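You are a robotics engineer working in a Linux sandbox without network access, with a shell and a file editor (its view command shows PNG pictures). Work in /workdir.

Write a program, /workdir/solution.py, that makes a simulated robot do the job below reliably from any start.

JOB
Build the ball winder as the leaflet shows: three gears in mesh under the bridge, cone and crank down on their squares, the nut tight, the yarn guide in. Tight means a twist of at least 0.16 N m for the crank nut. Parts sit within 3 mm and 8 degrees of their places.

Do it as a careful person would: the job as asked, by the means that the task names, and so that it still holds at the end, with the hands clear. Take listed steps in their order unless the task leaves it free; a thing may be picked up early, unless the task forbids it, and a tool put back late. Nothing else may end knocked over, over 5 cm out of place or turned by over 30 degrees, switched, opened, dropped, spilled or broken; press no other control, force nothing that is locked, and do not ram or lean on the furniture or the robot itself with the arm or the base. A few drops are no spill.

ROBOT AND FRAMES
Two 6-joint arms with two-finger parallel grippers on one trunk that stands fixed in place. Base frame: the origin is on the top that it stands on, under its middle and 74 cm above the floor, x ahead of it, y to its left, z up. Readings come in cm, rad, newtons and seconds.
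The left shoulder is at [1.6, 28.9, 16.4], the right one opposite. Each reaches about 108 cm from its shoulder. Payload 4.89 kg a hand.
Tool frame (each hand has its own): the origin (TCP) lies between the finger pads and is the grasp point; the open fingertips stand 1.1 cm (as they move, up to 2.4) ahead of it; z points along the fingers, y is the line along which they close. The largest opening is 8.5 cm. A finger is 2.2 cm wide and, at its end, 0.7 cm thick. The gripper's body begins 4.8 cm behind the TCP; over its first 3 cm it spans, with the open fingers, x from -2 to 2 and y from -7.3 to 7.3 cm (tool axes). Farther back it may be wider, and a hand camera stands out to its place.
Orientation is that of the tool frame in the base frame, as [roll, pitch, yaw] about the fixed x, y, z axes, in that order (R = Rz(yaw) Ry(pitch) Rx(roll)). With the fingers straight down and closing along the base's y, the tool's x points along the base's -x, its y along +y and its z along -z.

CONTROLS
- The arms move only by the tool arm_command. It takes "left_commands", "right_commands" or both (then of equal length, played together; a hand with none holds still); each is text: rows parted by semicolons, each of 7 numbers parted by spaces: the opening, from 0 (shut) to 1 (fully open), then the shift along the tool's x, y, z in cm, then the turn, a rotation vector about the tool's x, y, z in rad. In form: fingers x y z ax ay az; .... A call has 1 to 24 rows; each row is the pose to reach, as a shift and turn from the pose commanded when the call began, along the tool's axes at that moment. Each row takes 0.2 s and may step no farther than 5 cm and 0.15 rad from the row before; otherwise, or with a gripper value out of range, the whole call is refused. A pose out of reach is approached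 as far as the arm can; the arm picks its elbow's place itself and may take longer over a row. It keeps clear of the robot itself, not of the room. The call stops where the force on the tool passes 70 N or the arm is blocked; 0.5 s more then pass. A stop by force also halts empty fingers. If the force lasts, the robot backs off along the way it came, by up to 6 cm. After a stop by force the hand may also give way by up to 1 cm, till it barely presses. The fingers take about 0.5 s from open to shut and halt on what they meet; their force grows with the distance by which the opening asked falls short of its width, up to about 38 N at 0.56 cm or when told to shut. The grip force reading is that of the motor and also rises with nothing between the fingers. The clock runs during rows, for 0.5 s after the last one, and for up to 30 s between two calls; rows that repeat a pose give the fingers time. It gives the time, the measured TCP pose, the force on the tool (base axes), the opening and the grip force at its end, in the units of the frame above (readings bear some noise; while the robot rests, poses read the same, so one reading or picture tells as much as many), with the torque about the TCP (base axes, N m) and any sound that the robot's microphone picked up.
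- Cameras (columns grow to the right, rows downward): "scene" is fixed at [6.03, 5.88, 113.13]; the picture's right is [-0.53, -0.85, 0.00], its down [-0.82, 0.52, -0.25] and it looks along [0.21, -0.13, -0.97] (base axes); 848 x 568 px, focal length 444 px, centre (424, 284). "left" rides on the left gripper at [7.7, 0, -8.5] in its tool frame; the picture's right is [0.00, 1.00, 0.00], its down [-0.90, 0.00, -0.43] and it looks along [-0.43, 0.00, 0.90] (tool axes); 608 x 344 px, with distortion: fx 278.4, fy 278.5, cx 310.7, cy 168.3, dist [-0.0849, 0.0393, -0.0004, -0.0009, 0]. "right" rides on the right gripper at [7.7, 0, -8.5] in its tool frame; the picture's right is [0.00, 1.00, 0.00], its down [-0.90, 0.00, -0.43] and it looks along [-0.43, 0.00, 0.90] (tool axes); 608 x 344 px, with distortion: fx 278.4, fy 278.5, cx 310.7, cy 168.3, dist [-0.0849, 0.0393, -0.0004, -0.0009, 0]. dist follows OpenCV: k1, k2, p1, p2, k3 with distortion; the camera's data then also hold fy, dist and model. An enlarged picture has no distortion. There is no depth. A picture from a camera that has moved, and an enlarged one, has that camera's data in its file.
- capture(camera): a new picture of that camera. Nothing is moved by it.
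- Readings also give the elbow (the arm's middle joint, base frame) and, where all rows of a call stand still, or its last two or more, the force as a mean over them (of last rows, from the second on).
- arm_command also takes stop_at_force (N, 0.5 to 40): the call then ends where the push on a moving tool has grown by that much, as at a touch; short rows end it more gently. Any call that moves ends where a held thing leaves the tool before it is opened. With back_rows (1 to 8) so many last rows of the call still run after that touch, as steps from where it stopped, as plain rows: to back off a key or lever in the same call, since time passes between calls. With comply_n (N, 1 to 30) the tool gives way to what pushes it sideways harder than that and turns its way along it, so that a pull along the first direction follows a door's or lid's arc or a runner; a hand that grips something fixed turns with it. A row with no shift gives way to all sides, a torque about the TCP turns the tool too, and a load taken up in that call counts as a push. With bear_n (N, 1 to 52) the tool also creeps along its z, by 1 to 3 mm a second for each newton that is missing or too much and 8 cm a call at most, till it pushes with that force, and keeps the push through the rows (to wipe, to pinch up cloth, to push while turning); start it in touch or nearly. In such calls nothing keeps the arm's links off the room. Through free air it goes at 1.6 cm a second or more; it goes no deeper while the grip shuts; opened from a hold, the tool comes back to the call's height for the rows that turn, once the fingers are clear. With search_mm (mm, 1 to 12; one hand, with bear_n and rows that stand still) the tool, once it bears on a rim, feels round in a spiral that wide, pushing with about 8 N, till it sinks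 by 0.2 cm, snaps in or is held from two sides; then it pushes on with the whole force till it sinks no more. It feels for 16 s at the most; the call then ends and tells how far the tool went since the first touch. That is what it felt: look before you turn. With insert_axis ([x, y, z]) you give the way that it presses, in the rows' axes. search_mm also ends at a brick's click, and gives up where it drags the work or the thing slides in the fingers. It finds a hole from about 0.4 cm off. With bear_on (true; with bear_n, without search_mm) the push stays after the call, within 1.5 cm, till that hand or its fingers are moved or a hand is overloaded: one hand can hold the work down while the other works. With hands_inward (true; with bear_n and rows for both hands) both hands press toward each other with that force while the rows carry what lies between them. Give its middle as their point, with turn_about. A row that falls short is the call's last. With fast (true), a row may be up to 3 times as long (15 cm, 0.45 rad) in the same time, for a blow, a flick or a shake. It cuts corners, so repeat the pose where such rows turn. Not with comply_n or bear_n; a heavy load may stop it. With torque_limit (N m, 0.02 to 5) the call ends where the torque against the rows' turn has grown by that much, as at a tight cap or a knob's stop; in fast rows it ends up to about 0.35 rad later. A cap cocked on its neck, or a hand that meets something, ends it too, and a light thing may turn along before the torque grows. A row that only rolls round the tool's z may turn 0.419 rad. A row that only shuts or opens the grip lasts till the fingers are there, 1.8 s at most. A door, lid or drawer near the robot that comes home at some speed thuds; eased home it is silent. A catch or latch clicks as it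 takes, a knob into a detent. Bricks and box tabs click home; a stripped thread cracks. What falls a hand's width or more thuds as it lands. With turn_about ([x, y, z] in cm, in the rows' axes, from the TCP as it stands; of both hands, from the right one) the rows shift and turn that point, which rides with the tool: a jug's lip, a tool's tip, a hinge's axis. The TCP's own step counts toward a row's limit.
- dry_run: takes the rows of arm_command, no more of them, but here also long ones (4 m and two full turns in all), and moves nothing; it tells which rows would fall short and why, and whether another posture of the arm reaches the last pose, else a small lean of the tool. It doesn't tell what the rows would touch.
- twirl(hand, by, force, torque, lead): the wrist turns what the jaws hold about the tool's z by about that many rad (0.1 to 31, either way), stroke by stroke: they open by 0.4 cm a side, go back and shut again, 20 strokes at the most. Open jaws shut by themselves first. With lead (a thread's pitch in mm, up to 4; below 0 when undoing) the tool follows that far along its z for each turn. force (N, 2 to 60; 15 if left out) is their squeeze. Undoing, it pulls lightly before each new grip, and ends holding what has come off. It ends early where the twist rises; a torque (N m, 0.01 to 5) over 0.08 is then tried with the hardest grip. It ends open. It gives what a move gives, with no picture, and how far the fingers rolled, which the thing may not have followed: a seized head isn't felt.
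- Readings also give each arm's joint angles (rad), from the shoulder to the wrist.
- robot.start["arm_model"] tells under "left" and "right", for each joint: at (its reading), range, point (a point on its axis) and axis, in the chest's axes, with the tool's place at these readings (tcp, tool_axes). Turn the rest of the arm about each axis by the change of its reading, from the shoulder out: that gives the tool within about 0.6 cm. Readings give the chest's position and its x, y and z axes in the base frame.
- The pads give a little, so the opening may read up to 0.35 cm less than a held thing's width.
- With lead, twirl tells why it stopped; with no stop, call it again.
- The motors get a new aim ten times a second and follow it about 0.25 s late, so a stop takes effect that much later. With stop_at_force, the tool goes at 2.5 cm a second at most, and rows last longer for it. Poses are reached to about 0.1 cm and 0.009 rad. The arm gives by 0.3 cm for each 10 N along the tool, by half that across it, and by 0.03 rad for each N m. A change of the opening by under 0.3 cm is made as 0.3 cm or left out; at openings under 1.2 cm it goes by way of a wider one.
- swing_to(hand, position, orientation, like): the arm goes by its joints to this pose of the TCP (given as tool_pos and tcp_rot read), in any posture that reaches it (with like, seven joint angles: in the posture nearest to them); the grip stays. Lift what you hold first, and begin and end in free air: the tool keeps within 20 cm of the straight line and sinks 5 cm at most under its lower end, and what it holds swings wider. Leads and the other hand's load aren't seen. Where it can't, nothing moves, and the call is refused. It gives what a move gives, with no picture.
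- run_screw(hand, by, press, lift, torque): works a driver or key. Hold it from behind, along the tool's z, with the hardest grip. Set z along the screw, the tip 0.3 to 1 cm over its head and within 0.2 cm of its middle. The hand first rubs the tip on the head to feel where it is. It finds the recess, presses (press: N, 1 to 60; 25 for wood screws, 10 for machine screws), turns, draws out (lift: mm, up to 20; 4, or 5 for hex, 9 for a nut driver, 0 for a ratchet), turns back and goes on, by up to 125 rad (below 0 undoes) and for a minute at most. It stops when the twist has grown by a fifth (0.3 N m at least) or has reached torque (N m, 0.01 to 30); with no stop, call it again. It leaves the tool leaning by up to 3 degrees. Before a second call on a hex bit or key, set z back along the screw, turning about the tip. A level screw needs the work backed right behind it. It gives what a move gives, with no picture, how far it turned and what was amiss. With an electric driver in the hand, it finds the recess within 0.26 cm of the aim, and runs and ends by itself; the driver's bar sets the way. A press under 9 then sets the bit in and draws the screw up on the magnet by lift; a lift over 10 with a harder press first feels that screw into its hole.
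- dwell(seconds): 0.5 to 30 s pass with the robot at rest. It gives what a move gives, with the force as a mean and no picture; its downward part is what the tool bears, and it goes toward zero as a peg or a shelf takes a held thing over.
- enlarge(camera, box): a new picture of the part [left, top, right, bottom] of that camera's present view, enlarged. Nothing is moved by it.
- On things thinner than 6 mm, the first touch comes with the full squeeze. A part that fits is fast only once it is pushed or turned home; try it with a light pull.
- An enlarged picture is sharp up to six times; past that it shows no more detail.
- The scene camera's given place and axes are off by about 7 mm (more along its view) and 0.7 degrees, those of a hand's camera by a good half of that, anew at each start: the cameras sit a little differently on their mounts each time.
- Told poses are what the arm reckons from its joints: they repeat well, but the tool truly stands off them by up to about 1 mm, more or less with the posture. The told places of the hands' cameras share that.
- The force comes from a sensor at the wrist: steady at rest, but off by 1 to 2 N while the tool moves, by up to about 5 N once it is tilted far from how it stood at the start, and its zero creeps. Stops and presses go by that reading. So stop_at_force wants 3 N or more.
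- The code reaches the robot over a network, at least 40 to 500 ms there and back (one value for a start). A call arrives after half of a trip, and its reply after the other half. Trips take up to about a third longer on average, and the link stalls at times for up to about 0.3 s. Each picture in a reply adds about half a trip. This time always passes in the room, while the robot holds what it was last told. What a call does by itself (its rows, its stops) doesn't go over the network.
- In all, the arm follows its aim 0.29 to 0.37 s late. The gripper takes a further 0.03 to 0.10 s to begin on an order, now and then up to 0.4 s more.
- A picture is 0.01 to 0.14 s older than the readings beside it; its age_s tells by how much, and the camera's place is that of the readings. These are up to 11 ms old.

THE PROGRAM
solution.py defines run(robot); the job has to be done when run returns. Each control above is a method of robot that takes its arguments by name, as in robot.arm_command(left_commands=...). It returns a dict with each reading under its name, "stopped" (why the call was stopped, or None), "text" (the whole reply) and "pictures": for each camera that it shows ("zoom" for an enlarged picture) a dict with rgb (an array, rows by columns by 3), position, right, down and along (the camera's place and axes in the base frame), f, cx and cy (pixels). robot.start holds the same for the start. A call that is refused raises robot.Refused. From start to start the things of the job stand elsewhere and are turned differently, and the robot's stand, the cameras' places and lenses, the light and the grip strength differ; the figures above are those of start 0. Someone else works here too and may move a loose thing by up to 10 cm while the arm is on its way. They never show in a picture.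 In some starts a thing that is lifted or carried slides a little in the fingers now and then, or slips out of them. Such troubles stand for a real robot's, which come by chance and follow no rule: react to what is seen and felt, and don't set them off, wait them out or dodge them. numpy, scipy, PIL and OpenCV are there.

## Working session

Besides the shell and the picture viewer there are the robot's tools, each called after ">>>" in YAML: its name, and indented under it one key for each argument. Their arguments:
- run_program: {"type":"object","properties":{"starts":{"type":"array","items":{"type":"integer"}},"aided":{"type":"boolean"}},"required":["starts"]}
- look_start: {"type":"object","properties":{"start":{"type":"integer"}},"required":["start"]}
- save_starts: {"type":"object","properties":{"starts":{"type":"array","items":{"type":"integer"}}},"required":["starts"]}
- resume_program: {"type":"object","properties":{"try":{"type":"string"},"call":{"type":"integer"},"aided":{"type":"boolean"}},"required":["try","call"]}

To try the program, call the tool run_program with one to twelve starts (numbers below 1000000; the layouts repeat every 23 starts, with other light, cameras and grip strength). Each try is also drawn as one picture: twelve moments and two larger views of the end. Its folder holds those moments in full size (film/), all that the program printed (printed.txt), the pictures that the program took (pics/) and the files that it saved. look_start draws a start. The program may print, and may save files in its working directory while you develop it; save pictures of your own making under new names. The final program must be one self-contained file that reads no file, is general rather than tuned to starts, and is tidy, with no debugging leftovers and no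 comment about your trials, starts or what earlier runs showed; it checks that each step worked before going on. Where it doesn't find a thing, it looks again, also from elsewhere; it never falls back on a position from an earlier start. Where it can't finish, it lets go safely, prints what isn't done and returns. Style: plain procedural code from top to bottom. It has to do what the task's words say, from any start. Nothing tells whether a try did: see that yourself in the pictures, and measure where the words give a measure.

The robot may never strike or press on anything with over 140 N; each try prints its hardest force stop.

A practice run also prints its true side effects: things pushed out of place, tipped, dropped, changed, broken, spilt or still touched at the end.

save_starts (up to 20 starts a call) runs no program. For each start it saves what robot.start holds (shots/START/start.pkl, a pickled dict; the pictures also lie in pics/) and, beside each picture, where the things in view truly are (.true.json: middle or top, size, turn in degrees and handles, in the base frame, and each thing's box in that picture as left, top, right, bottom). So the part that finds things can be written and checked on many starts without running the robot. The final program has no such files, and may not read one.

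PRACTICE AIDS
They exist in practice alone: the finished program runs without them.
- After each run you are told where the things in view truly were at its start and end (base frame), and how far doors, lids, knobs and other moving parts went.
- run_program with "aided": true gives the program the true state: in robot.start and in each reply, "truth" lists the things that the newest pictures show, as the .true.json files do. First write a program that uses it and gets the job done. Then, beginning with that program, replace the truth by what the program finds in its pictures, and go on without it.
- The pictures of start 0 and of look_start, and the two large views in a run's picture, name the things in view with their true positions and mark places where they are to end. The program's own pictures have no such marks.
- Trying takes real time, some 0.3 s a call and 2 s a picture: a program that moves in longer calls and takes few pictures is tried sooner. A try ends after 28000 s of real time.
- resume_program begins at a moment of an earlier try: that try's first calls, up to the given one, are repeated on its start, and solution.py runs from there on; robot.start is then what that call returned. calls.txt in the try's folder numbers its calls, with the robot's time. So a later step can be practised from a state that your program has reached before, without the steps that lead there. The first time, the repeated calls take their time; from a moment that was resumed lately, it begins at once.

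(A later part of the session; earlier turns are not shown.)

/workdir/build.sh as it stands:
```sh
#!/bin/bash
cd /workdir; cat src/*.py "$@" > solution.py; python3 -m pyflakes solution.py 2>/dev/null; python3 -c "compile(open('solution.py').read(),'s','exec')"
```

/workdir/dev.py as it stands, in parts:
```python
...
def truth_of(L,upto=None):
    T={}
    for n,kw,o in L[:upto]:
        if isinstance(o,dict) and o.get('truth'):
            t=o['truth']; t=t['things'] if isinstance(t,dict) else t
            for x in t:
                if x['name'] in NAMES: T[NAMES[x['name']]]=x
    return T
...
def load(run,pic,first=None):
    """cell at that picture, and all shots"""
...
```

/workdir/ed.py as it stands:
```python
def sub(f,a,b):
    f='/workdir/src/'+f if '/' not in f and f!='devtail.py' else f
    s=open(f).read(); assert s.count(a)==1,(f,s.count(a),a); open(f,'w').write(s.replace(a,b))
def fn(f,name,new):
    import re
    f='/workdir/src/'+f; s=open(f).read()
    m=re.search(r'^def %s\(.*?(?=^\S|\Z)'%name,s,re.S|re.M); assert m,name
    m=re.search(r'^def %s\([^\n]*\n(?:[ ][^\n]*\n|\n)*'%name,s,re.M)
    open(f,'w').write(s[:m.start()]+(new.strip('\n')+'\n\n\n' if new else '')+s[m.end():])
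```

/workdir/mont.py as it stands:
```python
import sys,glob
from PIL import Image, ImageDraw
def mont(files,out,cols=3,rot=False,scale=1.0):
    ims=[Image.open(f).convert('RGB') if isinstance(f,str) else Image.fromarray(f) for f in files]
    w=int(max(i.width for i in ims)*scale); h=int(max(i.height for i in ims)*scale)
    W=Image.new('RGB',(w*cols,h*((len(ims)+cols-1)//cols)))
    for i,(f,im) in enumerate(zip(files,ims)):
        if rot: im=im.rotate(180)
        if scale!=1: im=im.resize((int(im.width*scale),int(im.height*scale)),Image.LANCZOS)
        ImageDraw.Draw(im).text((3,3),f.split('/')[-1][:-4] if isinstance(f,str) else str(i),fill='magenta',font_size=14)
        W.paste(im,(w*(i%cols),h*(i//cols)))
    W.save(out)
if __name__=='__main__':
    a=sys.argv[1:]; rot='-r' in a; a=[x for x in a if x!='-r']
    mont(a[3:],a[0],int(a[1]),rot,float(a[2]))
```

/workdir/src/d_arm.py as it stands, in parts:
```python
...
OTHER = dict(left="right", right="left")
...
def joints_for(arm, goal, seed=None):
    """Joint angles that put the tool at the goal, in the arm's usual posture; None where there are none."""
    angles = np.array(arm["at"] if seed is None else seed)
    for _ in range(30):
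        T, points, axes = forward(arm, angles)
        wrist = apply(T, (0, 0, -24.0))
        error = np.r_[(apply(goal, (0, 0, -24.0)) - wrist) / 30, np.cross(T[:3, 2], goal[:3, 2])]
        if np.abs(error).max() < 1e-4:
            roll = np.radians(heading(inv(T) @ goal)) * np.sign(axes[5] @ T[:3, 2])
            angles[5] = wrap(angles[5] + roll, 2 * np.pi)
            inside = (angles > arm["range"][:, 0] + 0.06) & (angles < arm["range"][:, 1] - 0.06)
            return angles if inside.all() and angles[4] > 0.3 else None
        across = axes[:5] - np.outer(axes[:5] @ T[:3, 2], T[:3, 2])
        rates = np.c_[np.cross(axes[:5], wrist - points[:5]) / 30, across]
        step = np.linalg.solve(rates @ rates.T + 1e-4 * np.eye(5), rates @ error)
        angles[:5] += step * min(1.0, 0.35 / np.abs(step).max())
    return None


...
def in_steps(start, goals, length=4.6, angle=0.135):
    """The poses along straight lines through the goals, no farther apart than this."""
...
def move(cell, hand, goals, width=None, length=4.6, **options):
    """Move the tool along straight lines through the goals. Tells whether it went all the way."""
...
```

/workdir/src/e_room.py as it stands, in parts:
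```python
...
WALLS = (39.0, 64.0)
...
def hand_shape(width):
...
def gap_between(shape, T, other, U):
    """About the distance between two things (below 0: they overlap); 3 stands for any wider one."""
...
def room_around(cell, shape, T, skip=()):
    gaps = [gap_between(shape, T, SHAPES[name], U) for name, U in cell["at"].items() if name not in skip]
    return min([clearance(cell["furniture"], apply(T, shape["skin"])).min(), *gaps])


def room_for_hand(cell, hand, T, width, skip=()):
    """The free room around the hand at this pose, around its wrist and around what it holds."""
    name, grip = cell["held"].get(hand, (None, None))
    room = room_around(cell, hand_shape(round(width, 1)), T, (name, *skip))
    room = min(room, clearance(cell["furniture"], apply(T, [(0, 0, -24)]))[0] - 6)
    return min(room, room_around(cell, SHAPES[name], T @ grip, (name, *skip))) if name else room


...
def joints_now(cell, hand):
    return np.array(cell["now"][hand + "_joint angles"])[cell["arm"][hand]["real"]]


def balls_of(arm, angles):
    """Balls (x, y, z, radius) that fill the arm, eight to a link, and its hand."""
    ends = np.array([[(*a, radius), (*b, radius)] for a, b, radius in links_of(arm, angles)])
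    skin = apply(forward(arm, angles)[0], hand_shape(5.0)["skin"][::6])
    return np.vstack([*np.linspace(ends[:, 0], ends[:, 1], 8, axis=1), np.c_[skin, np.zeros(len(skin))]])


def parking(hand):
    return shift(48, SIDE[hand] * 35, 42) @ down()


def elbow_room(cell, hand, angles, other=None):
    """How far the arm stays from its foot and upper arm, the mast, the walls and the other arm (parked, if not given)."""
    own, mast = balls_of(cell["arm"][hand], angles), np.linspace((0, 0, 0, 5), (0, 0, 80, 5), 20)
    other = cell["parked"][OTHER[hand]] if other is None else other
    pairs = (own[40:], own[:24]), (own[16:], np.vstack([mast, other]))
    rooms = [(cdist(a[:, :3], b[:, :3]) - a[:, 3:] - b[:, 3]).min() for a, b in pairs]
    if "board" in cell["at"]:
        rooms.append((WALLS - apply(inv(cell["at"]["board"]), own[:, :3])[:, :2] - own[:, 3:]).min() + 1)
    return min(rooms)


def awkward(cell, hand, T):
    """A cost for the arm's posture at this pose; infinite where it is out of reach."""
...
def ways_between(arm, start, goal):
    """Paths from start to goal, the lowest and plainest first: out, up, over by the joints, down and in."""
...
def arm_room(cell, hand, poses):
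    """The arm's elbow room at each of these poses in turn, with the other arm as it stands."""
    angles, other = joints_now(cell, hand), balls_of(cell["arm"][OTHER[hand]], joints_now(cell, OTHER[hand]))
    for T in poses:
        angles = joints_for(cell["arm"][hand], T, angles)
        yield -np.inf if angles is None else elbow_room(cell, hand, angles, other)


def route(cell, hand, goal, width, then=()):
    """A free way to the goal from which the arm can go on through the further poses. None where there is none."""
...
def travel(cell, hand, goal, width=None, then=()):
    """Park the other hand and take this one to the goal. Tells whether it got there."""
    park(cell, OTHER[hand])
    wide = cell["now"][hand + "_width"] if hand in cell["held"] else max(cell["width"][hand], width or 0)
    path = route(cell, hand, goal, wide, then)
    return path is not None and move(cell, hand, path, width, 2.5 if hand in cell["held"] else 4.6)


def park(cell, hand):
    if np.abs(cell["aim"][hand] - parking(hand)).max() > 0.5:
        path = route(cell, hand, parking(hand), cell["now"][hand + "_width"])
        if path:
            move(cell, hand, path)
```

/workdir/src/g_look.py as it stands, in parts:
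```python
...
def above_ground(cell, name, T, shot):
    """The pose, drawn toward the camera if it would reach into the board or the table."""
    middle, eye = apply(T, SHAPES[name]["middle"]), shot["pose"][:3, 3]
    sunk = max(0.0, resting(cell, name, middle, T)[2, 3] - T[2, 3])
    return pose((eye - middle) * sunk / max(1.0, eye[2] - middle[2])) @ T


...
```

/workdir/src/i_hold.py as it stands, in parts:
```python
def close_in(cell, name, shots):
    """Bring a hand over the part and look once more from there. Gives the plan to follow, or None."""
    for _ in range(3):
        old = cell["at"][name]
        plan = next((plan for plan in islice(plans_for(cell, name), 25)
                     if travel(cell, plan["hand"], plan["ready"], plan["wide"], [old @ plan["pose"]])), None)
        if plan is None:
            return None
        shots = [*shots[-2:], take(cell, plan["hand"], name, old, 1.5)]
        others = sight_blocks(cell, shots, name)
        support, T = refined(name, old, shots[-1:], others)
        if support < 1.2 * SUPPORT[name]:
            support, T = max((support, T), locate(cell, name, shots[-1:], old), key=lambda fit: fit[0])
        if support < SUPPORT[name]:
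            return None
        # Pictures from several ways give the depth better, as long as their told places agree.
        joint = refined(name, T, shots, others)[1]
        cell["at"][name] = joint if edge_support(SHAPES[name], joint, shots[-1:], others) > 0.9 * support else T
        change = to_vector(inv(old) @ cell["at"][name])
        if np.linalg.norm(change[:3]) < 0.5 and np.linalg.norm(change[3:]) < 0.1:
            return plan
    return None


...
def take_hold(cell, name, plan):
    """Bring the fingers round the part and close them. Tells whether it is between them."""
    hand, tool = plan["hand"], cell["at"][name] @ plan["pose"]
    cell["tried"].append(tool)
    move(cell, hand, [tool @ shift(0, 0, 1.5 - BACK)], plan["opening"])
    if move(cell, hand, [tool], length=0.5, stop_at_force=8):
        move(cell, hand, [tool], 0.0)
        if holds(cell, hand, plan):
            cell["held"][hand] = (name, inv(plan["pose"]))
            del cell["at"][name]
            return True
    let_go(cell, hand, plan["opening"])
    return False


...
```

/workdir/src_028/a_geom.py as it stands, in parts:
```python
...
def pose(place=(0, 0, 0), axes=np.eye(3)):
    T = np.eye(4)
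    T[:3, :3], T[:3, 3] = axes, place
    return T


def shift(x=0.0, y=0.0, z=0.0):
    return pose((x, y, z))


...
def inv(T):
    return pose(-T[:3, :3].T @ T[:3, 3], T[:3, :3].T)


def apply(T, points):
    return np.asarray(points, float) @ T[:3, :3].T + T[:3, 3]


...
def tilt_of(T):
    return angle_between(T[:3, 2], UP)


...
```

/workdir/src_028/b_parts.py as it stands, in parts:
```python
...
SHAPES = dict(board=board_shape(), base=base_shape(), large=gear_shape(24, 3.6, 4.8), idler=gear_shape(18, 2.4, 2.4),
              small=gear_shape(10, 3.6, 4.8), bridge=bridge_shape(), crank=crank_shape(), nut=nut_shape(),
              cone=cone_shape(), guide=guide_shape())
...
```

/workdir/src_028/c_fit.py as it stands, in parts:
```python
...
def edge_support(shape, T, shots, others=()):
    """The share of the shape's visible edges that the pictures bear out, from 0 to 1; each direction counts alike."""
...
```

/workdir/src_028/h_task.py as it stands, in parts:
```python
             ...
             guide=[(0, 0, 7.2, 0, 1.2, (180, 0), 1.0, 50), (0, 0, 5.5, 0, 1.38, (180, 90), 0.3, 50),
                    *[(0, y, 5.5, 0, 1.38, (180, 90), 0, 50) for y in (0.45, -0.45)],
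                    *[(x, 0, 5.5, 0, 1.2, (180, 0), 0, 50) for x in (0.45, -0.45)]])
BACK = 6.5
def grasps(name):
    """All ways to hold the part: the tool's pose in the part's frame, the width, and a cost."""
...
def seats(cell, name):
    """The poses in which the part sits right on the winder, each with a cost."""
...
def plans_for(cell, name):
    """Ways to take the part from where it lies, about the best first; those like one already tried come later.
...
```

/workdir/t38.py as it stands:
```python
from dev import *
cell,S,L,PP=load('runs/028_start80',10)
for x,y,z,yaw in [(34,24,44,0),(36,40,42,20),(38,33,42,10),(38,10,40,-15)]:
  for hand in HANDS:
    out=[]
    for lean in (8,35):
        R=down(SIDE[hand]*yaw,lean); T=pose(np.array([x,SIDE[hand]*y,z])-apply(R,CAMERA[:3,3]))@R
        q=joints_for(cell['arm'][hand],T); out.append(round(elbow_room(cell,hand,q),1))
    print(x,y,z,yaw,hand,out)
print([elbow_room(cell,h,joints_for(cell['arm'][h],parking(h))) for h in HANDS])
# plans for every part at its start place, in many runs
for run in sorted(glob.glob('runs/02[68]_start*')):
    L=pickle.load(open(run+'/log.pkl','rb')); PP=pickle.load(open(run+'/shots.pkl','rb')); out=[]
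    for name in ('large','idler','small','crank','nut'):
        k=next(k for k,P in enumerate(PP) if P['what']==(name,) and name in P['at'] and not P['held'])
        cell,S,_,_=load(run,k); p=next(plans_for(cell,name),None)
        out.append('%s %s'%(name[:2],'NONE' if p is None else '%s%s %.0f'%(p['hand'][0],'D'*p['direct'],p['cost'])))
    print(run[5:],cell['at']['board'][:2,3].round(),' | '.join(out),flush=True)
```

```bash
cd /workdir && cat > t39.py <<'E'
from dev import *
cell,shots,L,PP=load('runs/030_start90',81)
name='guide'
for z in (1.3,1.5,1.7):
    T=pose((37.67,-24.47,z),np.c_[(1,0,0),(0,0,-1),(0,1,0)])
    cell['at']['guide']=T; t=time.time()
    print('z',z)
    n=0
    for p in islice(plans_for(cell,name),60):
        if p['direct'] or n<2:
            tool=T@p['pose']; print(' ',n,p['hand'],p['direct'],'%.1f'%p['cost'],'post %.1f'%p['posture'],'tool lean %.0f'%(180-tilt_of(tool)),p['pose'][:3,3],'cam',tool[:3,0], p['opening'])
        n+=1
    print(time.time()-t)
print(truth_of(L,426)['guide'])
E
python3 t39.py
```

```text
z 1.3
  0 right False 14.5 post 0.9 tool lean 0 [ 0.    -2.348  5.5  ] cam [-0. -1.  0.] 3.1799999999999953
  1 right False 15.3 post 1.2 tool lean 0 [ 0.    -2.348  5.5  ] cam [0. 1. 0.] 3.1800000000000024
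3.2999730110168457
z 1.5
  0 right True 13.3 post 4.3 tool lean 60 [-0.    -1.674  7.62 ] cam [-0.    -0.5    0.866] 3.1799999999999997
  1 right False 14.5 post 0.9 tool lean 0 [ 0.    -2.148  5.5  ] cam [-0. -1.  0.] 3.1799999999999953
  5 left True 17.8 post 5.7 tool lean 60 [-0.    -1.674  7.62 ] cam [-0.    -0.5    0.866] 3.1799999999999997
2.770571708679199
z 1.7
  0 right True 12.5 post 4.3 tool lean 60 [-0.    -1.674  7.62 ] cam [-0.    -0.5    0.866] 3.1799999999999997
  1 right False 14.5 post 0.9 tool lean 0 [ 0.    -1.948  5.5  ] cam [-0. -1.  0.] 3.1799999999999953
  3 left True 17.0 post 5.7 tool lean 60 [-0.    -1.674  7.62 ] cam [-0.    -0.5    0.866] 3.1799999999999997
2.6417486667633057
{'name': 'yarn guide', 'centre': [37.6, -19.2, 1.5], 'size': [2.1, 1.2, 10.4], 'yaw': 0.0, 'tilt': 90, 'foot_top_z': [0.9, 2.1]}
```

```bash
cd /workdir && cat > t40.py <<'E'
from dev import *
cell,shots,L,PP=load('runs/030_start83',51)
h='right'; arm=cell['arm'][h]
print(joints_now(cell,h), arm['range'])
start=cell['aim'][h]; goal=parking(h)
print(joints_for(arm,start), list(arm_room(cell,h,(start,goal))), [room_for_hand(cell,h,T,3.7) for T in (start,goal)])
for path in islice(ways_between(arm,start,goal),12):
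    print(len(path), min(arm_room(cell,h,in_steps(start,path))), min(room_for_hand(cell,h,T,3.7) for T in in_steps(start,path,1.5,0.1)))
for i in (195,196,197,218,219,220,235,237): print(i,L[i][0],L[i][2].get('text','')[:900] if L[i][0]!='enlarge' else '')
E
python3 t40.py
```

```text
[-0.75  -0.122  2.403  1.515  1.731  3.005] [[-2.967  2.967]
 [-1.658  1.955]
 [ 0.035  2.862]
 [-1.152  4.765]
 [-2.967  2.967]
 [-3.054  3.054]]
None [-inf, np.float64(15.76910178347513)] [np.float32(2.390194), 3.0]
195 enlarge 
196 arm_command time: 339.5
left_tool_pos: [48.16, 34.83, 41.97]
left_tcp_rot: [3.134, 0.0, -3.14]
left_ft_force: [-0.6, -0.1, 0.1]
left_moment: [0.04, -0.09, -0.02]
left_width: 8.48
left_grasp_force: 0.1
left_joint angles: [-0.147, -0.183, 0.0, 1.55, 1.367, 1.578, -0.145]
left_elbow: [-1.61, 40.22, 58.2]
right_tool_pos: [22.57, -44.78, 7.29]
right_tcp_rot: [3.14, -0.782, 2.578]
right_ft_force: [1.9, -1.7, -0.8]
right_moment: [0.29, 0.28, 0.05]
right_width: 4.47
right_grasp_force: 0.0
right_joint angles: [-0.784, -0.12, 0.0, 2.457, 1.567, 1.723, -0.157]
right_elbow: [2.9, -37.89, 58.61]
right joints allow a turn about the tool's z of: [3.142, -2.793]
chest position: [-0.01, 0.0, 16.4]
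chest axes: [[1.0, 0.0, 0.0], [0.0, 1.0, 0.0], [0.0, 0.0, 1.0]]
197 arm_command time: 342.7
left_tool_pos: [48.15, 34.83, 41.97]
left_tcp_rot: [3.134, 0.0, -3.14]
left_ft_force: [-0.4, -0.4, 0.1]
left_moment: [0.07, -0.07, -0.01]
left_width: 8.48
left_grasp_force: 0.0
left_joint angles: [-0.147, -0.183, 0.0, 1.55, 1.367, 1.578, -0.145]
left_elbow: [-1.61, 40.22, 58.2]
right_tool_pos: [19.57, -42.92, 3.69]
right_tcp_rot: [3.14, -0.782, 2.578]
right_ft_force: [1.7, -2.1, -0.9]
right_moment: [0.34, 0.27, 0.0]
right_width: 4.47
right_grasp_force: 0.0
right_joint angles: [-0.813, -0.115, 0.0, 2.59, 1.709, 1.744, -0.178]
right_elbow: [3.12, -37.98, 58.61]
right joints allow a turn about the tool's z of: [0.0, -1.222]
chest position: [-0.01, 0.0, 16.4]
chest axes: [[1.0, 0.0, 0.0], [0.0, 1.0, 0.0], [0.0, 0.0, 1.0]]
218 enlarge 
219 arm_command time: 382.8
left_tool_pos: [48.16, 34.83, 41.97]
left_tcp_rot: [3.134, 0.0, -3.14]
left_ft_force: [-0.1, -0.5, 0.1]
left_moment: [0.1, -0.02, -0.02]
left_width: 8.48
left_grasp_force: 0.1
left_joint angles: [-0.147, -0.183, 0.0, 1.55, 1.367, 1.578, -0.145]
left_elbow: [-1.61, 40.22, 58.2]
right_tool_pos: [22.16, -44.59, 7.3]
right_tcp_rot: [-3.136, -0.787, 2.59]
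right_ft_force: [2.2, -1.5, -0.7]
right_moment: [0.26, 0.3, 0.07]
right_width: 3.72
right_grasp_force: 0.1
right_joint angles: [-0.777, -0.127, 0.0, 2.464, 1.564, 1.733, -0.161]
right_elbow: [2.68, -37.7, 58.59]
right joints allow a turn about the tool's z of: [3.142, -2.793]
chest position: [-0.01, 0.0, 16.4]
chest axes: [[1.0, 0.0, 0.0], [0.0, 1.0, 0.0], [0.0, 0.0, 1.0]]
220 arm_command time: 385.6
left_tool_pos: [48.15, 34.83, 41.97]
left_tcp_rot: [3.134, 0.0, -3.14]
left_ft_force: [-0.2, -0.7, 0.0]
left_moment: [0.13, -0.03, -0.02]
left_width: 8.48
left_grasp_force: 0.0
left_joint angles: [-0.147, -0.183, 0.0, 1.55, 1.367, 1.578, -0.145]
left_elbow: [-1.61, 40.22, 58.2]
right_tool_pos: [19.69, -43.11, 4.39]
right_tcp_rot: [-3.129, -0.782, 2.583]
right_ft_force: [1.6, -1.7, -0.6]
right_moment: [0.28, 0.24, 0.03]
right_width: 3.72
right_grasp_force: 0.0
right_joint angles: [-0.799, -0.131, 0.0, 2.576, 1.679, 1.752, -0.173]
right_elbow: [2.6, -37.49, 58.49]
right hand out of reach, approached as far as the arm can: row 9 (row 9: the arm would meet the robot's body; short by 0.3 cm and 0.0 rad)
right joints allow a turn about the tool's z of: [0.0, -1.396]
chest position: [-0.01, 0.0, 16.4]
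chest axes: [[1.0, 0.0, 0.0], [0.0, 1.0, 0.0], [0.0, 0.0, 1.0]]
235 enlarge 
237 arm_command time: 427.2
left_tool_pos: [48.15, 34.83, 41.97]
left_tcp_rot: [3.134, 0.0, -3.14]
left_ft_force: [0.2, -0.3, 0.2]
left_moment: [0.07, 0.03, 0.0]
left_width: 8.48
left_grasp_force: 0.0
left_joint angles: [-0.147, -0.183, 0.0, 1.55, 1.367, 1.578, -0.145]
left_elbow: [-1.61, 40.22, 58.2]
right_tool_pos: [19.61, -43.12, 4.23]
right_tcp_rot: [3.114, 0.78, -0.562]
right_ft_force: [1.9, -1.8, -0.8]
right_moment: [0.3, 0.29, 0.03]
right_width: 3.72
right_grasp_force: 0.1
right_joint angles: [-0.791, -0.129, 0.0, 2.58, 1.689, 1.759, 2.978]
right_elbow: [2.68, -37.62, 58.62]
right hand out of reach, approached as far as the arm can: row 10 (row 10: the arm would meet the robot's body; short by 0.7 cm and 0.0 rad)
right joints allow a turn about the tool's z of: [0.0, -1.396]
chest position: [-0.01, 0.0, 16.4]
chest axes: [[1.0, 0.0, 0.0], [0.0, 1.0, 0.0], [0.0, 0.0, 1.0]]
```

```bash
cd /workdir && cat > t39.py <<'E'
from dev import *
cell,shots,L,PP=load('runs/030_start90',81)
name='guide'; hand='right'
T=pose((37.67,-24.47,1.5),np.c_[(1,0,0),(0,0,-1),(0,1,0)])
cell['at']['guide']=T
for g in grasps(name):
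    tool=T@g['pose']
    if g['fits'] and tool[2,2]<-0.4 and abs(tool[0,1])>0.9:
        w=g['width']
        gap=gap_between(hand_shape(round(w+0.4,1)),tool,SHAPES[name],T)
        room=room_around(cell,hand_shape(round(w+0.9,1)),tool,[name])
        out=[]
        for c,S in seats(cell,name):
            t2=S@g['pose']; ho=hand_shape(round(w+0.9,1))
            out.append('aw %.1f/%.1f room %.2f low %.1f dir %s'%(awkward(cell,hand,t2),awkward(cell,hand,shift(0,0,8)@t2),room_around(cell,ho,t2,[name]),apply(t2,ho['corners'])[:,2].min(),t2[:2,2].round(1)))
        print(g['pose'][:3,3],'lean %.0f'%(180-tilt_of(tool)),'cam',tool[:3,0].round(1),'gap %.2f room %.2f aw %.1f'%(gap,room,awkward(cell,hand,tool)),out)
E
python3 t39.py
```

```text
[-0.    -1.074  7.36 ] lean 60 cam [ 0.   0.5 -0.9] gap 0.16 room -2.72 aw 5.8 ['aw 4.2/3.3 room 1.89 low 7.2 dir [-0.   0.5]', 'aw 2.4/2.4 room -0.40 low 7.2 dir [ 0.  -0.5]']
[-0.    -1.074  7.36 ] lean 60 cam [-0.  -0.5  0.9] gap 0.16 room -0.41 aw 4.3 ['aw 3.7/2.8 room 1.89 low 7.2 dir [-0.   0.5]', 'aw 3.7/3.7 room -0.40 low 7.2 dir [ 0.  -0.5]']
[-0.    -1.381  7.146] lean 50 cam [ 0.   0.6 -0.8] gap 0.21 room -1.34 aw 5.0 ['aw inf/4.1 room 1.97 low 7.1 dir [-0.   0.6]', 'aw 3.0/3.0 room -1.41 low 7.1 dir [ 0.  -0.6]']
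[-0.    -1.381  7.146] lean 50 cam [-0.  -0.6  0.8] gap 0.21 room -0.42 aw 3.8 ['aw inf/3.9 room 1.97 low 7.1 dir [-0.   0.6]', 'aw 4.4/4.4 room -1.41 low 7.1 dir [ 0.  -0.6]']
[-0.    -1.646  6.881] lean 40 cam [ 0.   0.8 -0.6] gap 0.21 room -0.31 aw 4.2 ['aw inf/5.1 room 2.14 low 7.0 dir [-0.   0.8]', 'aw 3.6/3.6 room -1.69 low 7.0 dir [ 0.  -0.8]']
[-0.    -1.646  6.881] lean 40 cam [-0.  -0.8  0.6] gap 0.21 room -0.31 aw 3.2 ['aw inf/5.2 room 2.14 low 6.2 dir [-0.   0.8]', 'aw 5.2/5.2 room -1.69 low 6.2 dir [ 0.  -0.8]']
[-0.    -0.774  7.62 ] lean 60 cam [ 0.   0.5 -0.9] gap -0.12 room -3.02 aw 5.8 ['aw 4.2/3.3 room 1.86 low 7.5 dir [-0.   0.5]', 'aw 2.4/2.4 room -0.04 low 7.5 dir [ 0.  -0.5]']
[-0.    -0.774  7.62 ] lean 60 cam [-0.  -0.5  0.9] gap -0.12 room -0.43 aw 4.3 ['aw 3.7/2.8 room 1.86 low 7.5 dir [-0.   0.5]', 'aw 3.7/3.7 room -0.04 low 7.5 dir [ 0.  -0.5]']
[-0.    -1.124  7.376] lean 50 cam [ 0.   0.6 -0.8] gap 0.21 room -1.45 aw 5.0 ['aw inf/4.1 room 1.96 low 7.3 dir [-0.   0.6]', 'aw 3.0/3.0 room -1.19 low 7.3 dir [ 0.  -0.6]']
[-0.    -1.124  7.376] lean 50 cam [-0.  -0.6  0.8] gap 0.21 room -0.45 aw 3.8 ['aw inf/3.8 room 1.96 low 7.3 dir [-0.   0.6]', 'aw 4.4/4.4 room -1.19 low 7.3 dir [ 0.  -0.6]']
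[-0.    -1.426  7.074] lean 40 cam [ 0.   0.8 -0.6] gap 0.21 room -0.37 aw 4.2 ['aw inf/5.1 room 2.05 low 7.2 dir [-0.   0.8]', 'aw 3.6/3.6 room -1.56 low 7.2 dir [ 0.  -0.8]']
[-0.    -1.426  7.074] lean 40 cam [-0.  -0.8  0.6] gap 0.21 room -0.37 aw 3.2 ['aw inf/5.2 room 2.05 low 6.4 dir [-0.   0.8]', 'aw 5.2/5.2 room -1.56 low 6.4 dir [ 0.  -0.8]']
[-0.    -1.674  7.62 ] lean 60 cam [ 0.   0.5 -0.9] gap 0.21 room -2.12 aw 5.8 ['aw 4.2/3.3 room 2.43 low 7.5 dir [-0.   0.5]', 'aw 2.4/2.4 room -0.76 low 7.5 dir [ 0.  -0.5]']
[-0.    -1.674  7.62 ] lean 60 cam [-0.  -0.5  0.9] gap 0.21 room 0.11 aw 4.3 ['aw 3.8/2.8 room 2.43 low 7.5 dir [-0.   0.5]', 'aw 3.7/3.7 room -0.76 low 7.5 dir [ 0.  -0.5]']
[-0.    -2.024  7.376] lean 50 cam [ 0.   0.6 -0.8] gap 0.21 room -0.90 aw 5.0 ['aw inf/4.0 room 2.53 low 7.3 dir [-0.   0.6]', 'aw 3.0/3.0 room -1.65 low 7.3 dir [ 0.  -0.6]']
[-0.    -2.024  7.376] lean 50 cam [-0.  -0.6  0.8] gap 0.21 room 0.23 aw 3.8 ['aw inf/3.9 room 2.53 low 7.3 dir [-0.   0.6]', 'aw 4.5/4.5 room -1.65 low 7.3 dir [ 0.  -0.6]']
[-0.    -2.326  7.074] lean 40 cam [ 0.   0.8 -0.6] gap 0.21 room 0.37 aw 4.2 ['aw inf/5.0 room 2.38 low 7.2 dir [-0.   0.8]', 'aw 3.6/3.6 room -1.57 low 7.2 dir [ 0.  -0.8]']
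[-0.    -2.326  7.074] lean 40 cam [-0.  -0.8  0.6] gap 0.21 room 0.37 aw 3.2 ['aw inf/5.2 room 2.38 low 6.4 dir [-0.   0.8]', 'aw 5.2/5.2 room -1.57 low 6.4 dir [ 0.  -0.8]']
```

```bash
cd /workdir && grep -n "do_step  *crank" -A32 runs/030_start81/notes.txt | cut -c1-230; grep -n "do_step  *idler" -A40 runs/030_start90/notes.txt | cut -c1-230; grep -h -B6 -A6 "search_mm" runs/030_start82/notes.txt | cut -c1-330
```

```text
158:> do_step  crank #171 t=257
159-  > look_for  crank #171 t=257
160-    > confirm  crank (25.30 -40.25 0.90 h180.0 t0.0) #171 t=257
161-      = locate  crank [pic37] (25.30 -40.25 0.90 h180.0 t0.0) -> [0.66 (25.06 -39.92 0.68 h-174.9 t23.3)]  (7s)
162-      = locate  crank [pic37 pic38] (25.06 -39.92 0.68 h-174.9 t23.3) -> [0.61 (25.08 -39.92 0.60 h-174.9 t23.9)]  (8s)
163-    < confirm  -> [pic37 pic38]  (16s)
164-  < look_for  -> [pic37 pic38]  (16s)
165-  > close_in  crank [pic37 pic38] #181 t=278
166-    refined crank [pic39] 0.11 (25.04 -40.13 0.63 h-177.8 t23.4) by [ 0.3  -0.07  0.43] [-2.95  9.5  -0.91]
167-    = locate  crank [pic39] (25.08 -39.92 0.60 h-174.9 t23.9) -> [0.12 (20.87 -39.77 2.89 h-177.5 t105.6)]  (7s)
168-  < close_in  -> None  (10s)
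169-  = is_seated  crank -> False off [ -2.9   48.07  -5.39 -23.77  -0.58   5.66] 
170-  > look_for  crank #185 t=293
171-    > confirm  crank (25.08 -39.92 0.60 h-174.9 t23.9) #185 t=293
172-      = locate  crank [pic40] (25.08 -39.92 0.60 h-174.9 t23.9) -> [0.00 (25.08 -39.92 0.60 h-174.9 t23.9)]  (7s)
173-    < confirm  -> None  (8s)
174-    > search_near  crank (25.08 -39.92 0.60 h-174.9 t23.9) #189 t=303
175-      = locate  crank [pic41] (25.08 -39.92 0.60 h-174.9 t23.9) 13.00 -> [0.72 (21.83 -47.35 0.26 h-132.1 t0.5)]  
176-      > confirm  crank (21.83 -47.35 0.26 h-132.1 t0.5) #193 t=315
177-        = locate  crank [pic42] (21.83 -47.35 0.26 h-132.1 t0.5) -> [0.65 (21.76 -47.35 0.12 h-131.8 t0.5)]  
178-      < confirm  -> [pic42]  
179-    < search_near  -> [pic42]  
180-  < look_for  -> [pic42]  (9s)
181-  > close_in  crank [pic42] #197 t=319
182-    refined crank [pic43] 0.76 (21.78 -47.30 0.06 h-132.0 t0.3) by [ 0.01  0.07 -0.04] [-0.56 -0.08 -0.2 ]
183-    refined crank [pic42 pic43] 0.61 (21.77 -47.31 0.05 h-132.0 t0.7) by [-0.01 -0.04 -0.04] [ 0.75 -0.07  0.06]
184-  < close_in  -> plan[right direct=False cost=19.1 w=4.4/6.6 G=(0.98 0.00 2.85 h180.0 t40.0)]  (3s)
185-  = is_seated  crank -> False off [ 55.49  -0.32  -5.93  -0.18  -0.19 -41.17] 
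186-  > take_hold  crank plan[right direct=False cost=19.1 w=4.4/6.6 G=(0.98 0.00 2.85 h180.0 t40.0)] #201 t=327
187-    #203 t=332 arm_command {'stop_at_force': 8} [21.17, -48.05, 2.99] F [-1.3, -0.9, 2.1] M [0.22, -0.28, 0.06] w 4.41 |  []
188-  < take_hold  -> True  
189-  > lift  crank plan[right direct=False cost=19.1 w=4.4/6.6 G=(0.98 0.00 2.85 h180.0 t40.0)] #204 t=334
190-  < lift  -> True  
68:> do_step  idler #111 t=212
69-  > look_for  idler #111 t=212
70-    > confirm  idler (29.85 38.90 0.90 h0.0 t0.0) #111 t=212
71-      = locate  idler [pic21] (29.85 38.90 0.90 h0.0 t0.0) -> [0.83 (29.84 38.78 1.05 h-1.3 t0.0)]  
72-    < confirm  -> [pic21]  
73-  < look_for  -> [pic21]  
74-  > close_in  idler [pic21] #117 t=220
75-    refined idler [pic22] 0.62 (29.87 38.76 0.97 h-1.2 t0.3) by [ 0.02 -0.03 -0.07] [ 0.16 -0.26  0.03]
76-    refined idler [pic21 pic22] 0.69 (29.84 38.77 1.03 h-1.3 t0.1) by [-0.02  0.02  0.06] [-0.21  0.16 -0.03]
77-  < close_in  -> plan[left direct=True cost=2.0 w=4.0/6.2 G=(-0.00 0.00 3.72 h-15.0 t0.0)]  
78-  = is_seated  idler -> False off [ 6.51 37.09 -1.35 -0.08 -0.1  -0.25] 
79-  > take_hold  idler plan[left direct=True cost=2.0 w=4.0/6.2 G=(-0.00 0.00 3.72 h-15.0 t0.0)] #121 t=225
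80-    #123 t=230 arm_command {'stop_at_force': 8} [29.81, 38.75, 4.75] F [-0.3, 0.5, -0.3] M [-0.05, -0.03, 0.04] w 4.03 |  []
81-  < take_hold  -> False  
82-  > look_for  idler #126 t=234
83-    > confirm  idler (29.84 38.77 1.03 h-1.3 t0.1) #126 t=234
84-      = locate  idler [pic23] (29.84 38.77 1.03 h-1.3 t0.1) -> [0.00 (29.84 38.77 1.03 h-1.3 t0.1)]  (4s)
85-    < confirm  -> None  (4s)
86-    > search_near  idler (29.84 38.77 1.03 h-1.3 t0.1) #130 t=237
87-      = locate  idler [pic24] (29.84 38.77 1.03 h-1.3 t0.1) 13.00 -> [0.68 (19.98 37.48 1.09 h-4.6 t3.6)]  (8s)
88-      > confirm  idler (19.98 37.48 1.09 h-4.6 t3.6) #134 t=244
89-        = locate  idler [pic25] (19.98 37.48 1.09 h-4.6 t3.6) -> [0.84 (20.08 37.48 1.05 h15.7 t0.1)]  
90-      < confirm  -> [pic25]  
91-    < search_near  -> [pic25]  (9s)
92-  < look_for  -> [pic25]  (13s)
93-  > close_in  idler [pic25] #138 t=255
94-    refined idler [pic26] 0.81 (20.09 37.48 1.05 h15.6 t0.2) by [ 0.01 -0.01 -0.  ] [-0.02  0.15 -0.01]
95-    refined idler [pic25 pic26] 0.81 (20.09 37.48 1.02 h15.7 t0.1) by [-0.01  0.   -0.02] [-0.02 -0.14  0.01]
96-  < close_in  -> plan[left direct=True cost=7.3 w=4.0/6.2 G=(0.79 -0.46 3.95 h-30.0 t30.0)]  
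97-  = is_seated  idler -> False off [ 9.16 34.57 -1.36 -0.08  0.04 -3.32] 
98-  > take_hold  idler plan[left direct=True cost=7.3 w=4.0/6.2 G=(0.79 -0.46 3.95 h-30.0 t30.0)] #142 t=261
99-    #144 t=266 arm_command {'stop_at_force': 8} [20.98, 37.26, 4.95] F [-0.5, 2.5, 0.9] M [-0.26, -0.1, 0.17] w 4.01 |  []
100-  < take_hold  -> True  
101-  > lift  idler plan[left direct=True cost=7.3 w=4.0/6.2 G=(0.79 -0.46 3.95 h-30.0 t30.0)] #145 t=267
102-  < lift  -> True  
103-  > fit_part  idler plan[left direct=True cost=7.3 w=4.0/6.2 G=(0.79 -0.46 3.95 h-30.0 t30.0)] #146 t=269
104-    = follow_base  [pic27] -> True (22.65 1.98 -0.01 h-0.2 t0.0) sup 0.80 
105-    refined idler [pic28] 0.77 (22.64 1.77 6.10 h-61.1 t0.8) by [-0.03 -0.01  0.05] [-0.37  0.17  0.01]
106-    > push_home  left idler (22.65 1.82 2.39 h-60.6 t0.0) #152 t=277
107-      #154 t=284 arm_command {'comply_n': 2, 'stop_at_force': 18} [22.7, 0.9, 6.32] F [-2.5, 5.8, 6.5] M [-0.15, -0.21, -0.14] w 2.21 |  []
108-    < push_home  -> True  
  < lift  -> True  
  > fit_part  nut plan[right direct=True cost=0.4 w=4.6/6.8 G=(-0.00 0.00 2.69 h0.0 t0.0)] #211 t=396
    = follow_base  [pic45] -> True (27.79 -3.07 -0.00 h-0.3 t0.0) sup 0.84 
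    refined nut [pic46] 0.58 (27.80 3.07 9.58 h22.2 t0.1) by [-0.03 -0.08  0.02] [ 0.07  0.22 -0.05]
    > push_home  right nut (27.82 3.15 8.05 h22.2 t0.0) #216 t=402
      #218 t=408 arm_command {'comply_n': 2, 'stop_at_force': 5} [27.87, 3.3, 11.13] F [-0.3, -0.8, 1.1] M [0.09, 0.0, 0.01] w 2.73 | row 7 (right hand): the force on the tool changed by as much as was asked;  []
      #219 t=413 arm_command {'bear_n': 12, 'search_mm': 3, 'insert_axis': [-0.0, 0.0016, 1.0]} [27.81, 3.26, 10.75] F [0.0, -0.4, 0.6] M [0.05, -0.03, 0.01] w 2.75 | row 2 (right hand): it sank and bears again, or is held from two sides; the ['the right tool went since the first touch: [-0.05, -0.03, -0.37]']
      #220 t=415 arm_command {'comply_n': 2, 'stop_at_force': 18} [27.81, 3.26, 10.75] F [-1.6, -1.9, 7.8] M [-0.03, 0.0, 0.0] w 2.75 |  []
    < push_home  -> True  
  < fit_part  -> True  
  > tighten  right #220 t=415
    #221 t=420 arm_command {'bear_n': 5, 'comply_n': 2} [27.68, 3.11, 10.68] F [-3.1, 1.5, 5.5] M [0.0, -0.12, 0.02] w 2.75 |  []
    #222 t=482 twirl {'hand': 'right', 'by': 15.707963267948966, 'lead': 1.25, 'torque': 0.21} [27.71, 3.2, 10.41] F [-0.4, -0.2, 0.1] M [0.02, -0.07, 0.02] w 4.13 |  ['fingers rolled: 15.533', 'strokes: 6']
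```

```bash
cd /workdir && python3 - <<'E'
from ed import *
sub('src/d_arm.py','''            inside = (angles > arm["range"][:, 0] + 0.06) & (angles < arm["range"][:, 1] - 0.06)
            return angles if inside.all() and angles[4] > 0.3 else None
''','''            return angles if angles[4] > 0.3 else None
''')
fn('src/e_room.py','elbow_room','''def elbow_room(cell, hand, angles, other=None):
    """How far the arm stays from its foot and upper arm, the mast, the walls, the other arm (parked, if not given)
    and the ends of its joints' ranges."""
    own, mast = balls_of(cell["arm"][hand], angles), np.linspace((0, 0, 0, 5), (0, 0, 80, 5), 20)
    other = cell["parked"][OTHER[hand]] if other is None else other
    pairs = (own[40:], own[:24]), (own[16:], np.vstack([mast, other]))
    rooms = [(cdist(a[:, :3], b[:, :3]) - a[:, 3:] - b[:, 3]).min() for a, b in pairs]
    if "board" in cell["at"]:
        rooms.append((WALLS - apply(inv(cell["at"]["board"]), own[:, :3])[:, :2] - own[:, 3:]).min() + 1)
    return min(*rooms, 30 * ((cell["arm"][hand]["range"] - angles[:, None]) * (-1, 1)).min())
''')
fn('src/e_room.py','park','''def park(cell, hand):
    """Take the hand out of the way; where no way is found, it first draws back and up."""
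    for _ in range(3):
        if np.abs(cell["aim"][hand] - parking(hand)).max() > 0.5:
            path = route(cell, hand, parking(hand), cell["now"][hand + "_width"])
            move(cell, hand, path or [shift(0, 0, 5) @ cell["aim"][hand] @ shift(0, 0, -2)])
''')
sub('src/i_hold.py','''        plan = next((plan for plan in islice(plans_for(cell, name), 25)
                     if travel(cell, plan["hand"], plan["ready"], plan["wide"], [old @ plan["pose"]])), None)
''','''        plan = next((plan for plan in islice(plans_for(cell, name), 25)
                     if travel(cell, plan["hand"], plan["ready"], plan["wide"], [plan["ready"] @ shift(0, 0, BACK + 0.4)])), None)
''')
sub('src/i_hold.py','''        cell["at"][name] = joint if edge_support(SHAPES[name], joint, shots[-1:], others) > 0.9 * support else T
''','''        if edge_support(SHAPES[name], joint, shots[-1:], others) > 0.9 * support:
            T = joint
        cell["at"][name] = above_ground(cell, name, T, shots[-1])
''')
sub('src/i_hold.py','''        move(cell, hand, [tool], 0.0)
        if holds''','''        move(cell, hand, [tool], 0.0)
        width = cell["now"][hand + "_width"]
        # A part that is only to be put down again may turn a little as the fingers close on it.
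        if not plan["direct"] and width > 0.7 and abs(width - plan["width"]) < 1.2:
            plan["width"] = width
        if holds''')
sub('src/h_task.py','for y in (0.45, -0.45)]','for y in (0.45, -0.45, 0.7, -0.7)]')
E
grep -n "joints_for" src/*.py; cat ed.py; sed -i 's/^for z in (1.3,1.5,1.7)/XX/' t39.py; python3 t40.py | head -30
```

```text
src/d_arm.py:40:def joints_for(arm, goal, seed=None):
src/e_room.py:108:    angles = joints_for(cell["arm"][hand], T) if T[2, 2] < -0.4 else None
src/e_room.py:127:    first, last, path = joints_for(arm, a), joints_for(arm, b), [a]
src/e_room.py:154:        angles = joints_for(cell["arm"][hand], T, angles)
src/g_look.py:37:        angles, way = joints_for(cell["arm"][hand], goal), apply(goal, CAMERA[:3, 3]) - target
src/k_run.py:9:    cell["parked"] = {hand: balls_of(arm, joints_for(arm, parking(hand))) for hand, arm in cell["arm"].items()}
def sub(f,a,b):
    f='/workdir/src/'+f if '/' not in f and f!='devtail.py' else f
    s=open(f).read(); assert s.count(a)==1,(f,s.count(a),a); open(f,'w').write(s.replace(a,b))
def fn(f,name,new):
    import re
    f='/workdir/src/'+f; s=open(f).read()
    m=re.search(r'^def %s\(.*?(?=^\S|\Z)'%name,s,re.S|re.M); assert m,name
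    m=re.search(r'^def %s\([^\n]*\n(?:[ ][^\n]*\n|\n)*'%name,s,re.M)
    open(f,'w').write(s[:m.start()]+(new.strip('\n')+'\n\n\n' if new else '')+s[m.end():])
[-0.75  -0.122  2.403  1.515  1.731  3.005] [[-2.967  2.967]
 [-1.658  1.955]
 [ 0.035  2.862]
 [-1.152  4.765]
 [-2.967  2.967]
 [-3.054  3.054]]
[-0.75  -0.121  2.404  1.515  1.731  3.006] [np.float64(8.910776356378259), np.float64(15.768689230437175)] [np.float32(2.390194), 3.0]
32 9.421274491252813 2.3044815
33 8.305758960011378 3.0
33 7.060297176139301 3.0
33 6.428094292510304 3.0
33 6.470021347372779 3.0
33 6.434956449197141 3.0
33 6.38959094643633 3.0
33 6.371658548071659 3.0
33 9.49673481172521 2.3808537
34 8.305758960011378 3.0
34 7.060297176139301 3.0
34 6.428094292510304 3.0
195 enlarge 
196 arm_command time: 339.5
left_tool_pos: [48.16, 34.83, 41.97]
left_tcp_rot: [3.134, 0.0, -3.14]
left_ft_force: [-0.6, -0.1, 0.1]
left_moment: [0.04, -0.09, -0.02]
left_width: 8.48
left_grasp_force: 0.1
left_joint angles: [-0.147, -0.183, 0.0, 1.55, 1.367, 1.578, -0.145]
left_elbow: [-1.61, 40.22, 58.2]
right_tool_pos: [22.57, -44.78, 7.29]Traceback (most recent call last):
  File "<stdin>", line 6, in <module>
  File "/workdir/ed.py", line 6, in fn
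    f='/workdir/src/'+f; s=open(f).read()
                           ~~~~^^^
FileNotFoundError: [Errno 2] No such file or directory: '/workdir/src/src/e_room.py'
```

```bash
cd /workdir && python3 - <<'E'
from ed import *
fn('e_room.py','elbow_room','''def elbow_room(cell, hand, angles, other=None):
    """How far the arm stays from its foot and upper arm, the mast, the walls, the other arm (parked, if not given)
    and the ends of its joints' ranges."""
    own, mast = balls_of(cell["arm"][hand], angles), np.linspace((0, 0, 0, 5), (0, 0, 80, 5), 20)
    other = cell["parked"][OTHER[hand]] if other is None else other
    pairs = (own[40:], own[:24]), (own[16:], np.vstack([mast, other]))
    rooms = [(cdist(a[:, :3], b[:, :3]) - a[:, 3:] - b[:, 3]).min() for a, b in pairs]
    if "board" in cell["at"]:
        rooms.append((WALLS - apply(inv(cell["at"]["board"]), own[:, :3])[:, :2] - own[:, 3:]).min() + 1)
    return min(*rooms, 35 * ((cell["arm"][hand]["range"] - angles[:, None]) * (-1, 1)).min())
''')
fn('e_room.py','park','''def park(cell, hand):
    """Take the hand out of the way; where no way is found, it first draws back and up."""
    for _ in range(3):
        if np.abs(cell["aim"][hand] - parking(hand)).max() > 0.5:
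            path = route(cell, hand, parking(hand), cell["now"][hand + "_width"])
            move(cell, hand, path or [shift(0, 0, 5) @ cell["aim"][hand] @ shift(0, 0, -2)])
''')
sub('i_hold.py','''        plan = next((plan for plan in islice(plans_for(cell, name), 25)
                     if travel(cell, plan["hand"], plan["ready"], plan["wide"], [old @ plan["pose"]])), None)
''','''        plan = next((plan for plan in islice(plans_for(cell, name), 25) if travel(
            cell, plan["hand"], plan["ready"], plan["wide"], [plan["ready"] @ shift(0, 0, BACK + 0.4)])), None)
''')
sub('i_hold.py','''        cell["at"][name] = joint if edge_support(SHAPES[name], joint, shots[-1:], others) > 0.9 * support else T
''','''        if edge_support(SHAPES[name], joint, shots[-1:], others) > 0.9 * support:
            T = joint
        cell["at"][name] = above_ground(cell, name, T, shots[-1])
''')
sub('i_hold.py','''        move(cell, hand, [tool], 0.0)
        if holds''','''        move(cell, hand, [tool], 0.0)
        width = cell["now"][hand + "_width"]
        # A part that is only to be put down again may turn a little as the fingers close on it.
        if not plan["direct"] and width > 0.7 and abs(width - plan["width"]) < 1.2:
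            plan["width"] = width
        if holds''')
sub('h_task.py','for y in (0.45, -0.45)]','for y in (0.45, -0.45, 0.7, -0.7)]')
E
python3 t40.py | head -14; python3 t26.py guide | tail -30; python3 t38.py | tail -25
```

```text
[-0.75  -0.122  2.403  1.515  1.731  3.005] [[-2.967  2.967]
 [-1.658  1.955]
 [ 0.035  2.862]
 [-1.152  4.765]
 [-2.967  2.967]
 [-3.054  3.054]]
[-0.75  -0.121  2.404  1.515  1.731  3.006] [np.float64(1.6836516831767412), np.float64(15.768689230437175)] [np.float32(2.390194), 3.0]
32 5.173602114608782 2.3044815
33 1.6836581209120194 3.0
33 1.683667751639586 3.0
33 1.683663282449146 3.0
33 1.6836619645423934 3.0
33 1.683661739830562 3.0
33 1.683661786110271 3.0
#28 027_start56 guide (34 -17 1.5) t88: r DIRECT c13 l58  1s
#29 027_start56 guide (36 -14 1.7) t88: r c19 l15 ->t88 r DIRECT c13 l60  3s
#31 027_start56 guide (38 -19 1.7) t94: r c16 l0 ->t94 r DIRECT c13 l60  2s
#36 027_start57 guide (36 -19 1.5) t87: r DIRECT c11 l57  1s
#39 027_start57 guide (40 -14 1.5) t87: r c15 l0 ->t87 r DIRECT c13 l60  2s
#40 027_start57 guide (34 -18 1.5) t89: r c20 l45 ->t89 r DIRECT c13 l60  3s
#44 027_start59 guide (35 -15 1.5) t90: r c20 l3 ->t90 r DIRECT c13 l60  4s
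#51 027_start61 guide (33 -20 1.5) t89: r c18 l15 ->t89 r DIRECT c13 l60  2s
#53 027_start61 guide (43 -20 1.5) t87: r c15 l0 ->t87 r DIRECT c13 l60  2s
#55 027_start61 guide (39 -19 1.5) t90: r c14 l0 ->t90 r DIRECT c13 l60  2s
#56 027_start61 guide (40 -20 1.5) t91: r c16 l10 ->t91 r DIRECT c13 l60  2s
#60 027_start63 guide (30 -12 1.5) t87: r DIRECT c12 l57  1s
#74 027_start65 guide (30 -12 1.5) t92: r c21 l0 ->t92 r DIRECT c13 l60  3s
38 10 40 -15 left [np.float64(13.9), np.float64(13.9)]
38 10 40 -15 right [np.float64(16.9), np.float64(15.6)]
[np.float64(8.795316376249794), np.float64(15.749145439314649)]
026_start31 [36. -3.] la lD 1 | id lD 0 | sm lD 0 | cr rD 4 | nu r 15
026_start32 [31.  2.] la lD 5 | id lD 1 | sm lD 0 | cr rD 2 | nu r 16
026_start35 [31.  2.] la lD 7 | id lD 1 | sm lD 0 | cr rD 9 | nu r 23
026_start36 [36. -3.] la lD 3 | id lD 1 | sm lD 0 | cr rD 9 | nu r 13
026_start38 [31.  2.] la lD 6 | id lD 0 | sm lD 0 | cr rD 5 | nu r 17
026_start40 [31.  2.] la lD 6 | id lD 0 | sm lD 0 | cr rD 5 | nu r 13
026_start42 [31.  2.] la lD 7 | id lD 1 | sm lD 0 | cr r 13 | nu r 16
026_start45 [36. -3.] la lD 5 | id lD 0 | sm lD 0 | cr r 15 | nu r 12
026_start47 [31. -3.] la lD 1 | id lD 1 | sm lD 0 | cr rD 9 | nu r 16
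026_start51 [31.  2.] la lD 7 | id lD 1 | sm lD 0 | cr r 13 | nu r 23
026_start53 [36. -3.] la lD 1 | id lD 1 | sm lD 0 | cr rD 5 | nu r 20
026_start55 [31.  2.] la lD 5 | id lD 1 | sm lD 0 | cr rD 2 | nu r 16
028_start66 [31.  2.] la lD 6 | id lD 0 | sm lD 0 | cr l 16 | nu r 18
028_start67 [31.  2.] la rD 6 | id lD 3 | sm lD 0 | cr r 20 | nu r 24
028_start68 [36. -3.] la lD 5 | id lD 0 | sm lD 0 | cr r 14 | nu r 11
028_start70 [31. -3.] la lD 1 | id lD 1 | sm lD 0 | cr rD 8 | nu r 16
028_start71 [31.  2.] la lD 8 | id lD 1 | sm lD 0 | cr rD 7 | nu rD 5
028_start73 [31.  2.] la lD 4 | id lD 1 | sm lD 0 | cr r 14 | nu r 15
028_start74 [31.  2.] la lD 7 | id lD 1 | sm lD 0 | cr r 13 | nu r 23
028_start76 [36. -3.] la lD 1 | id lD 1 | sm lD 0 | cr rD 5 | nu r 20
028_start79 [36. -3.] la lD 1 | id lD 0 | sm rD 0 | cr rD 6 | nu r 23
028_start80 [36. -3.] la lD 2 | id lD 0 | sm lD 0 | cr r 18 | nu r 14
```

```bash
cd /workdir && ./build.sh devtail.py
```

```text
(no output)
```

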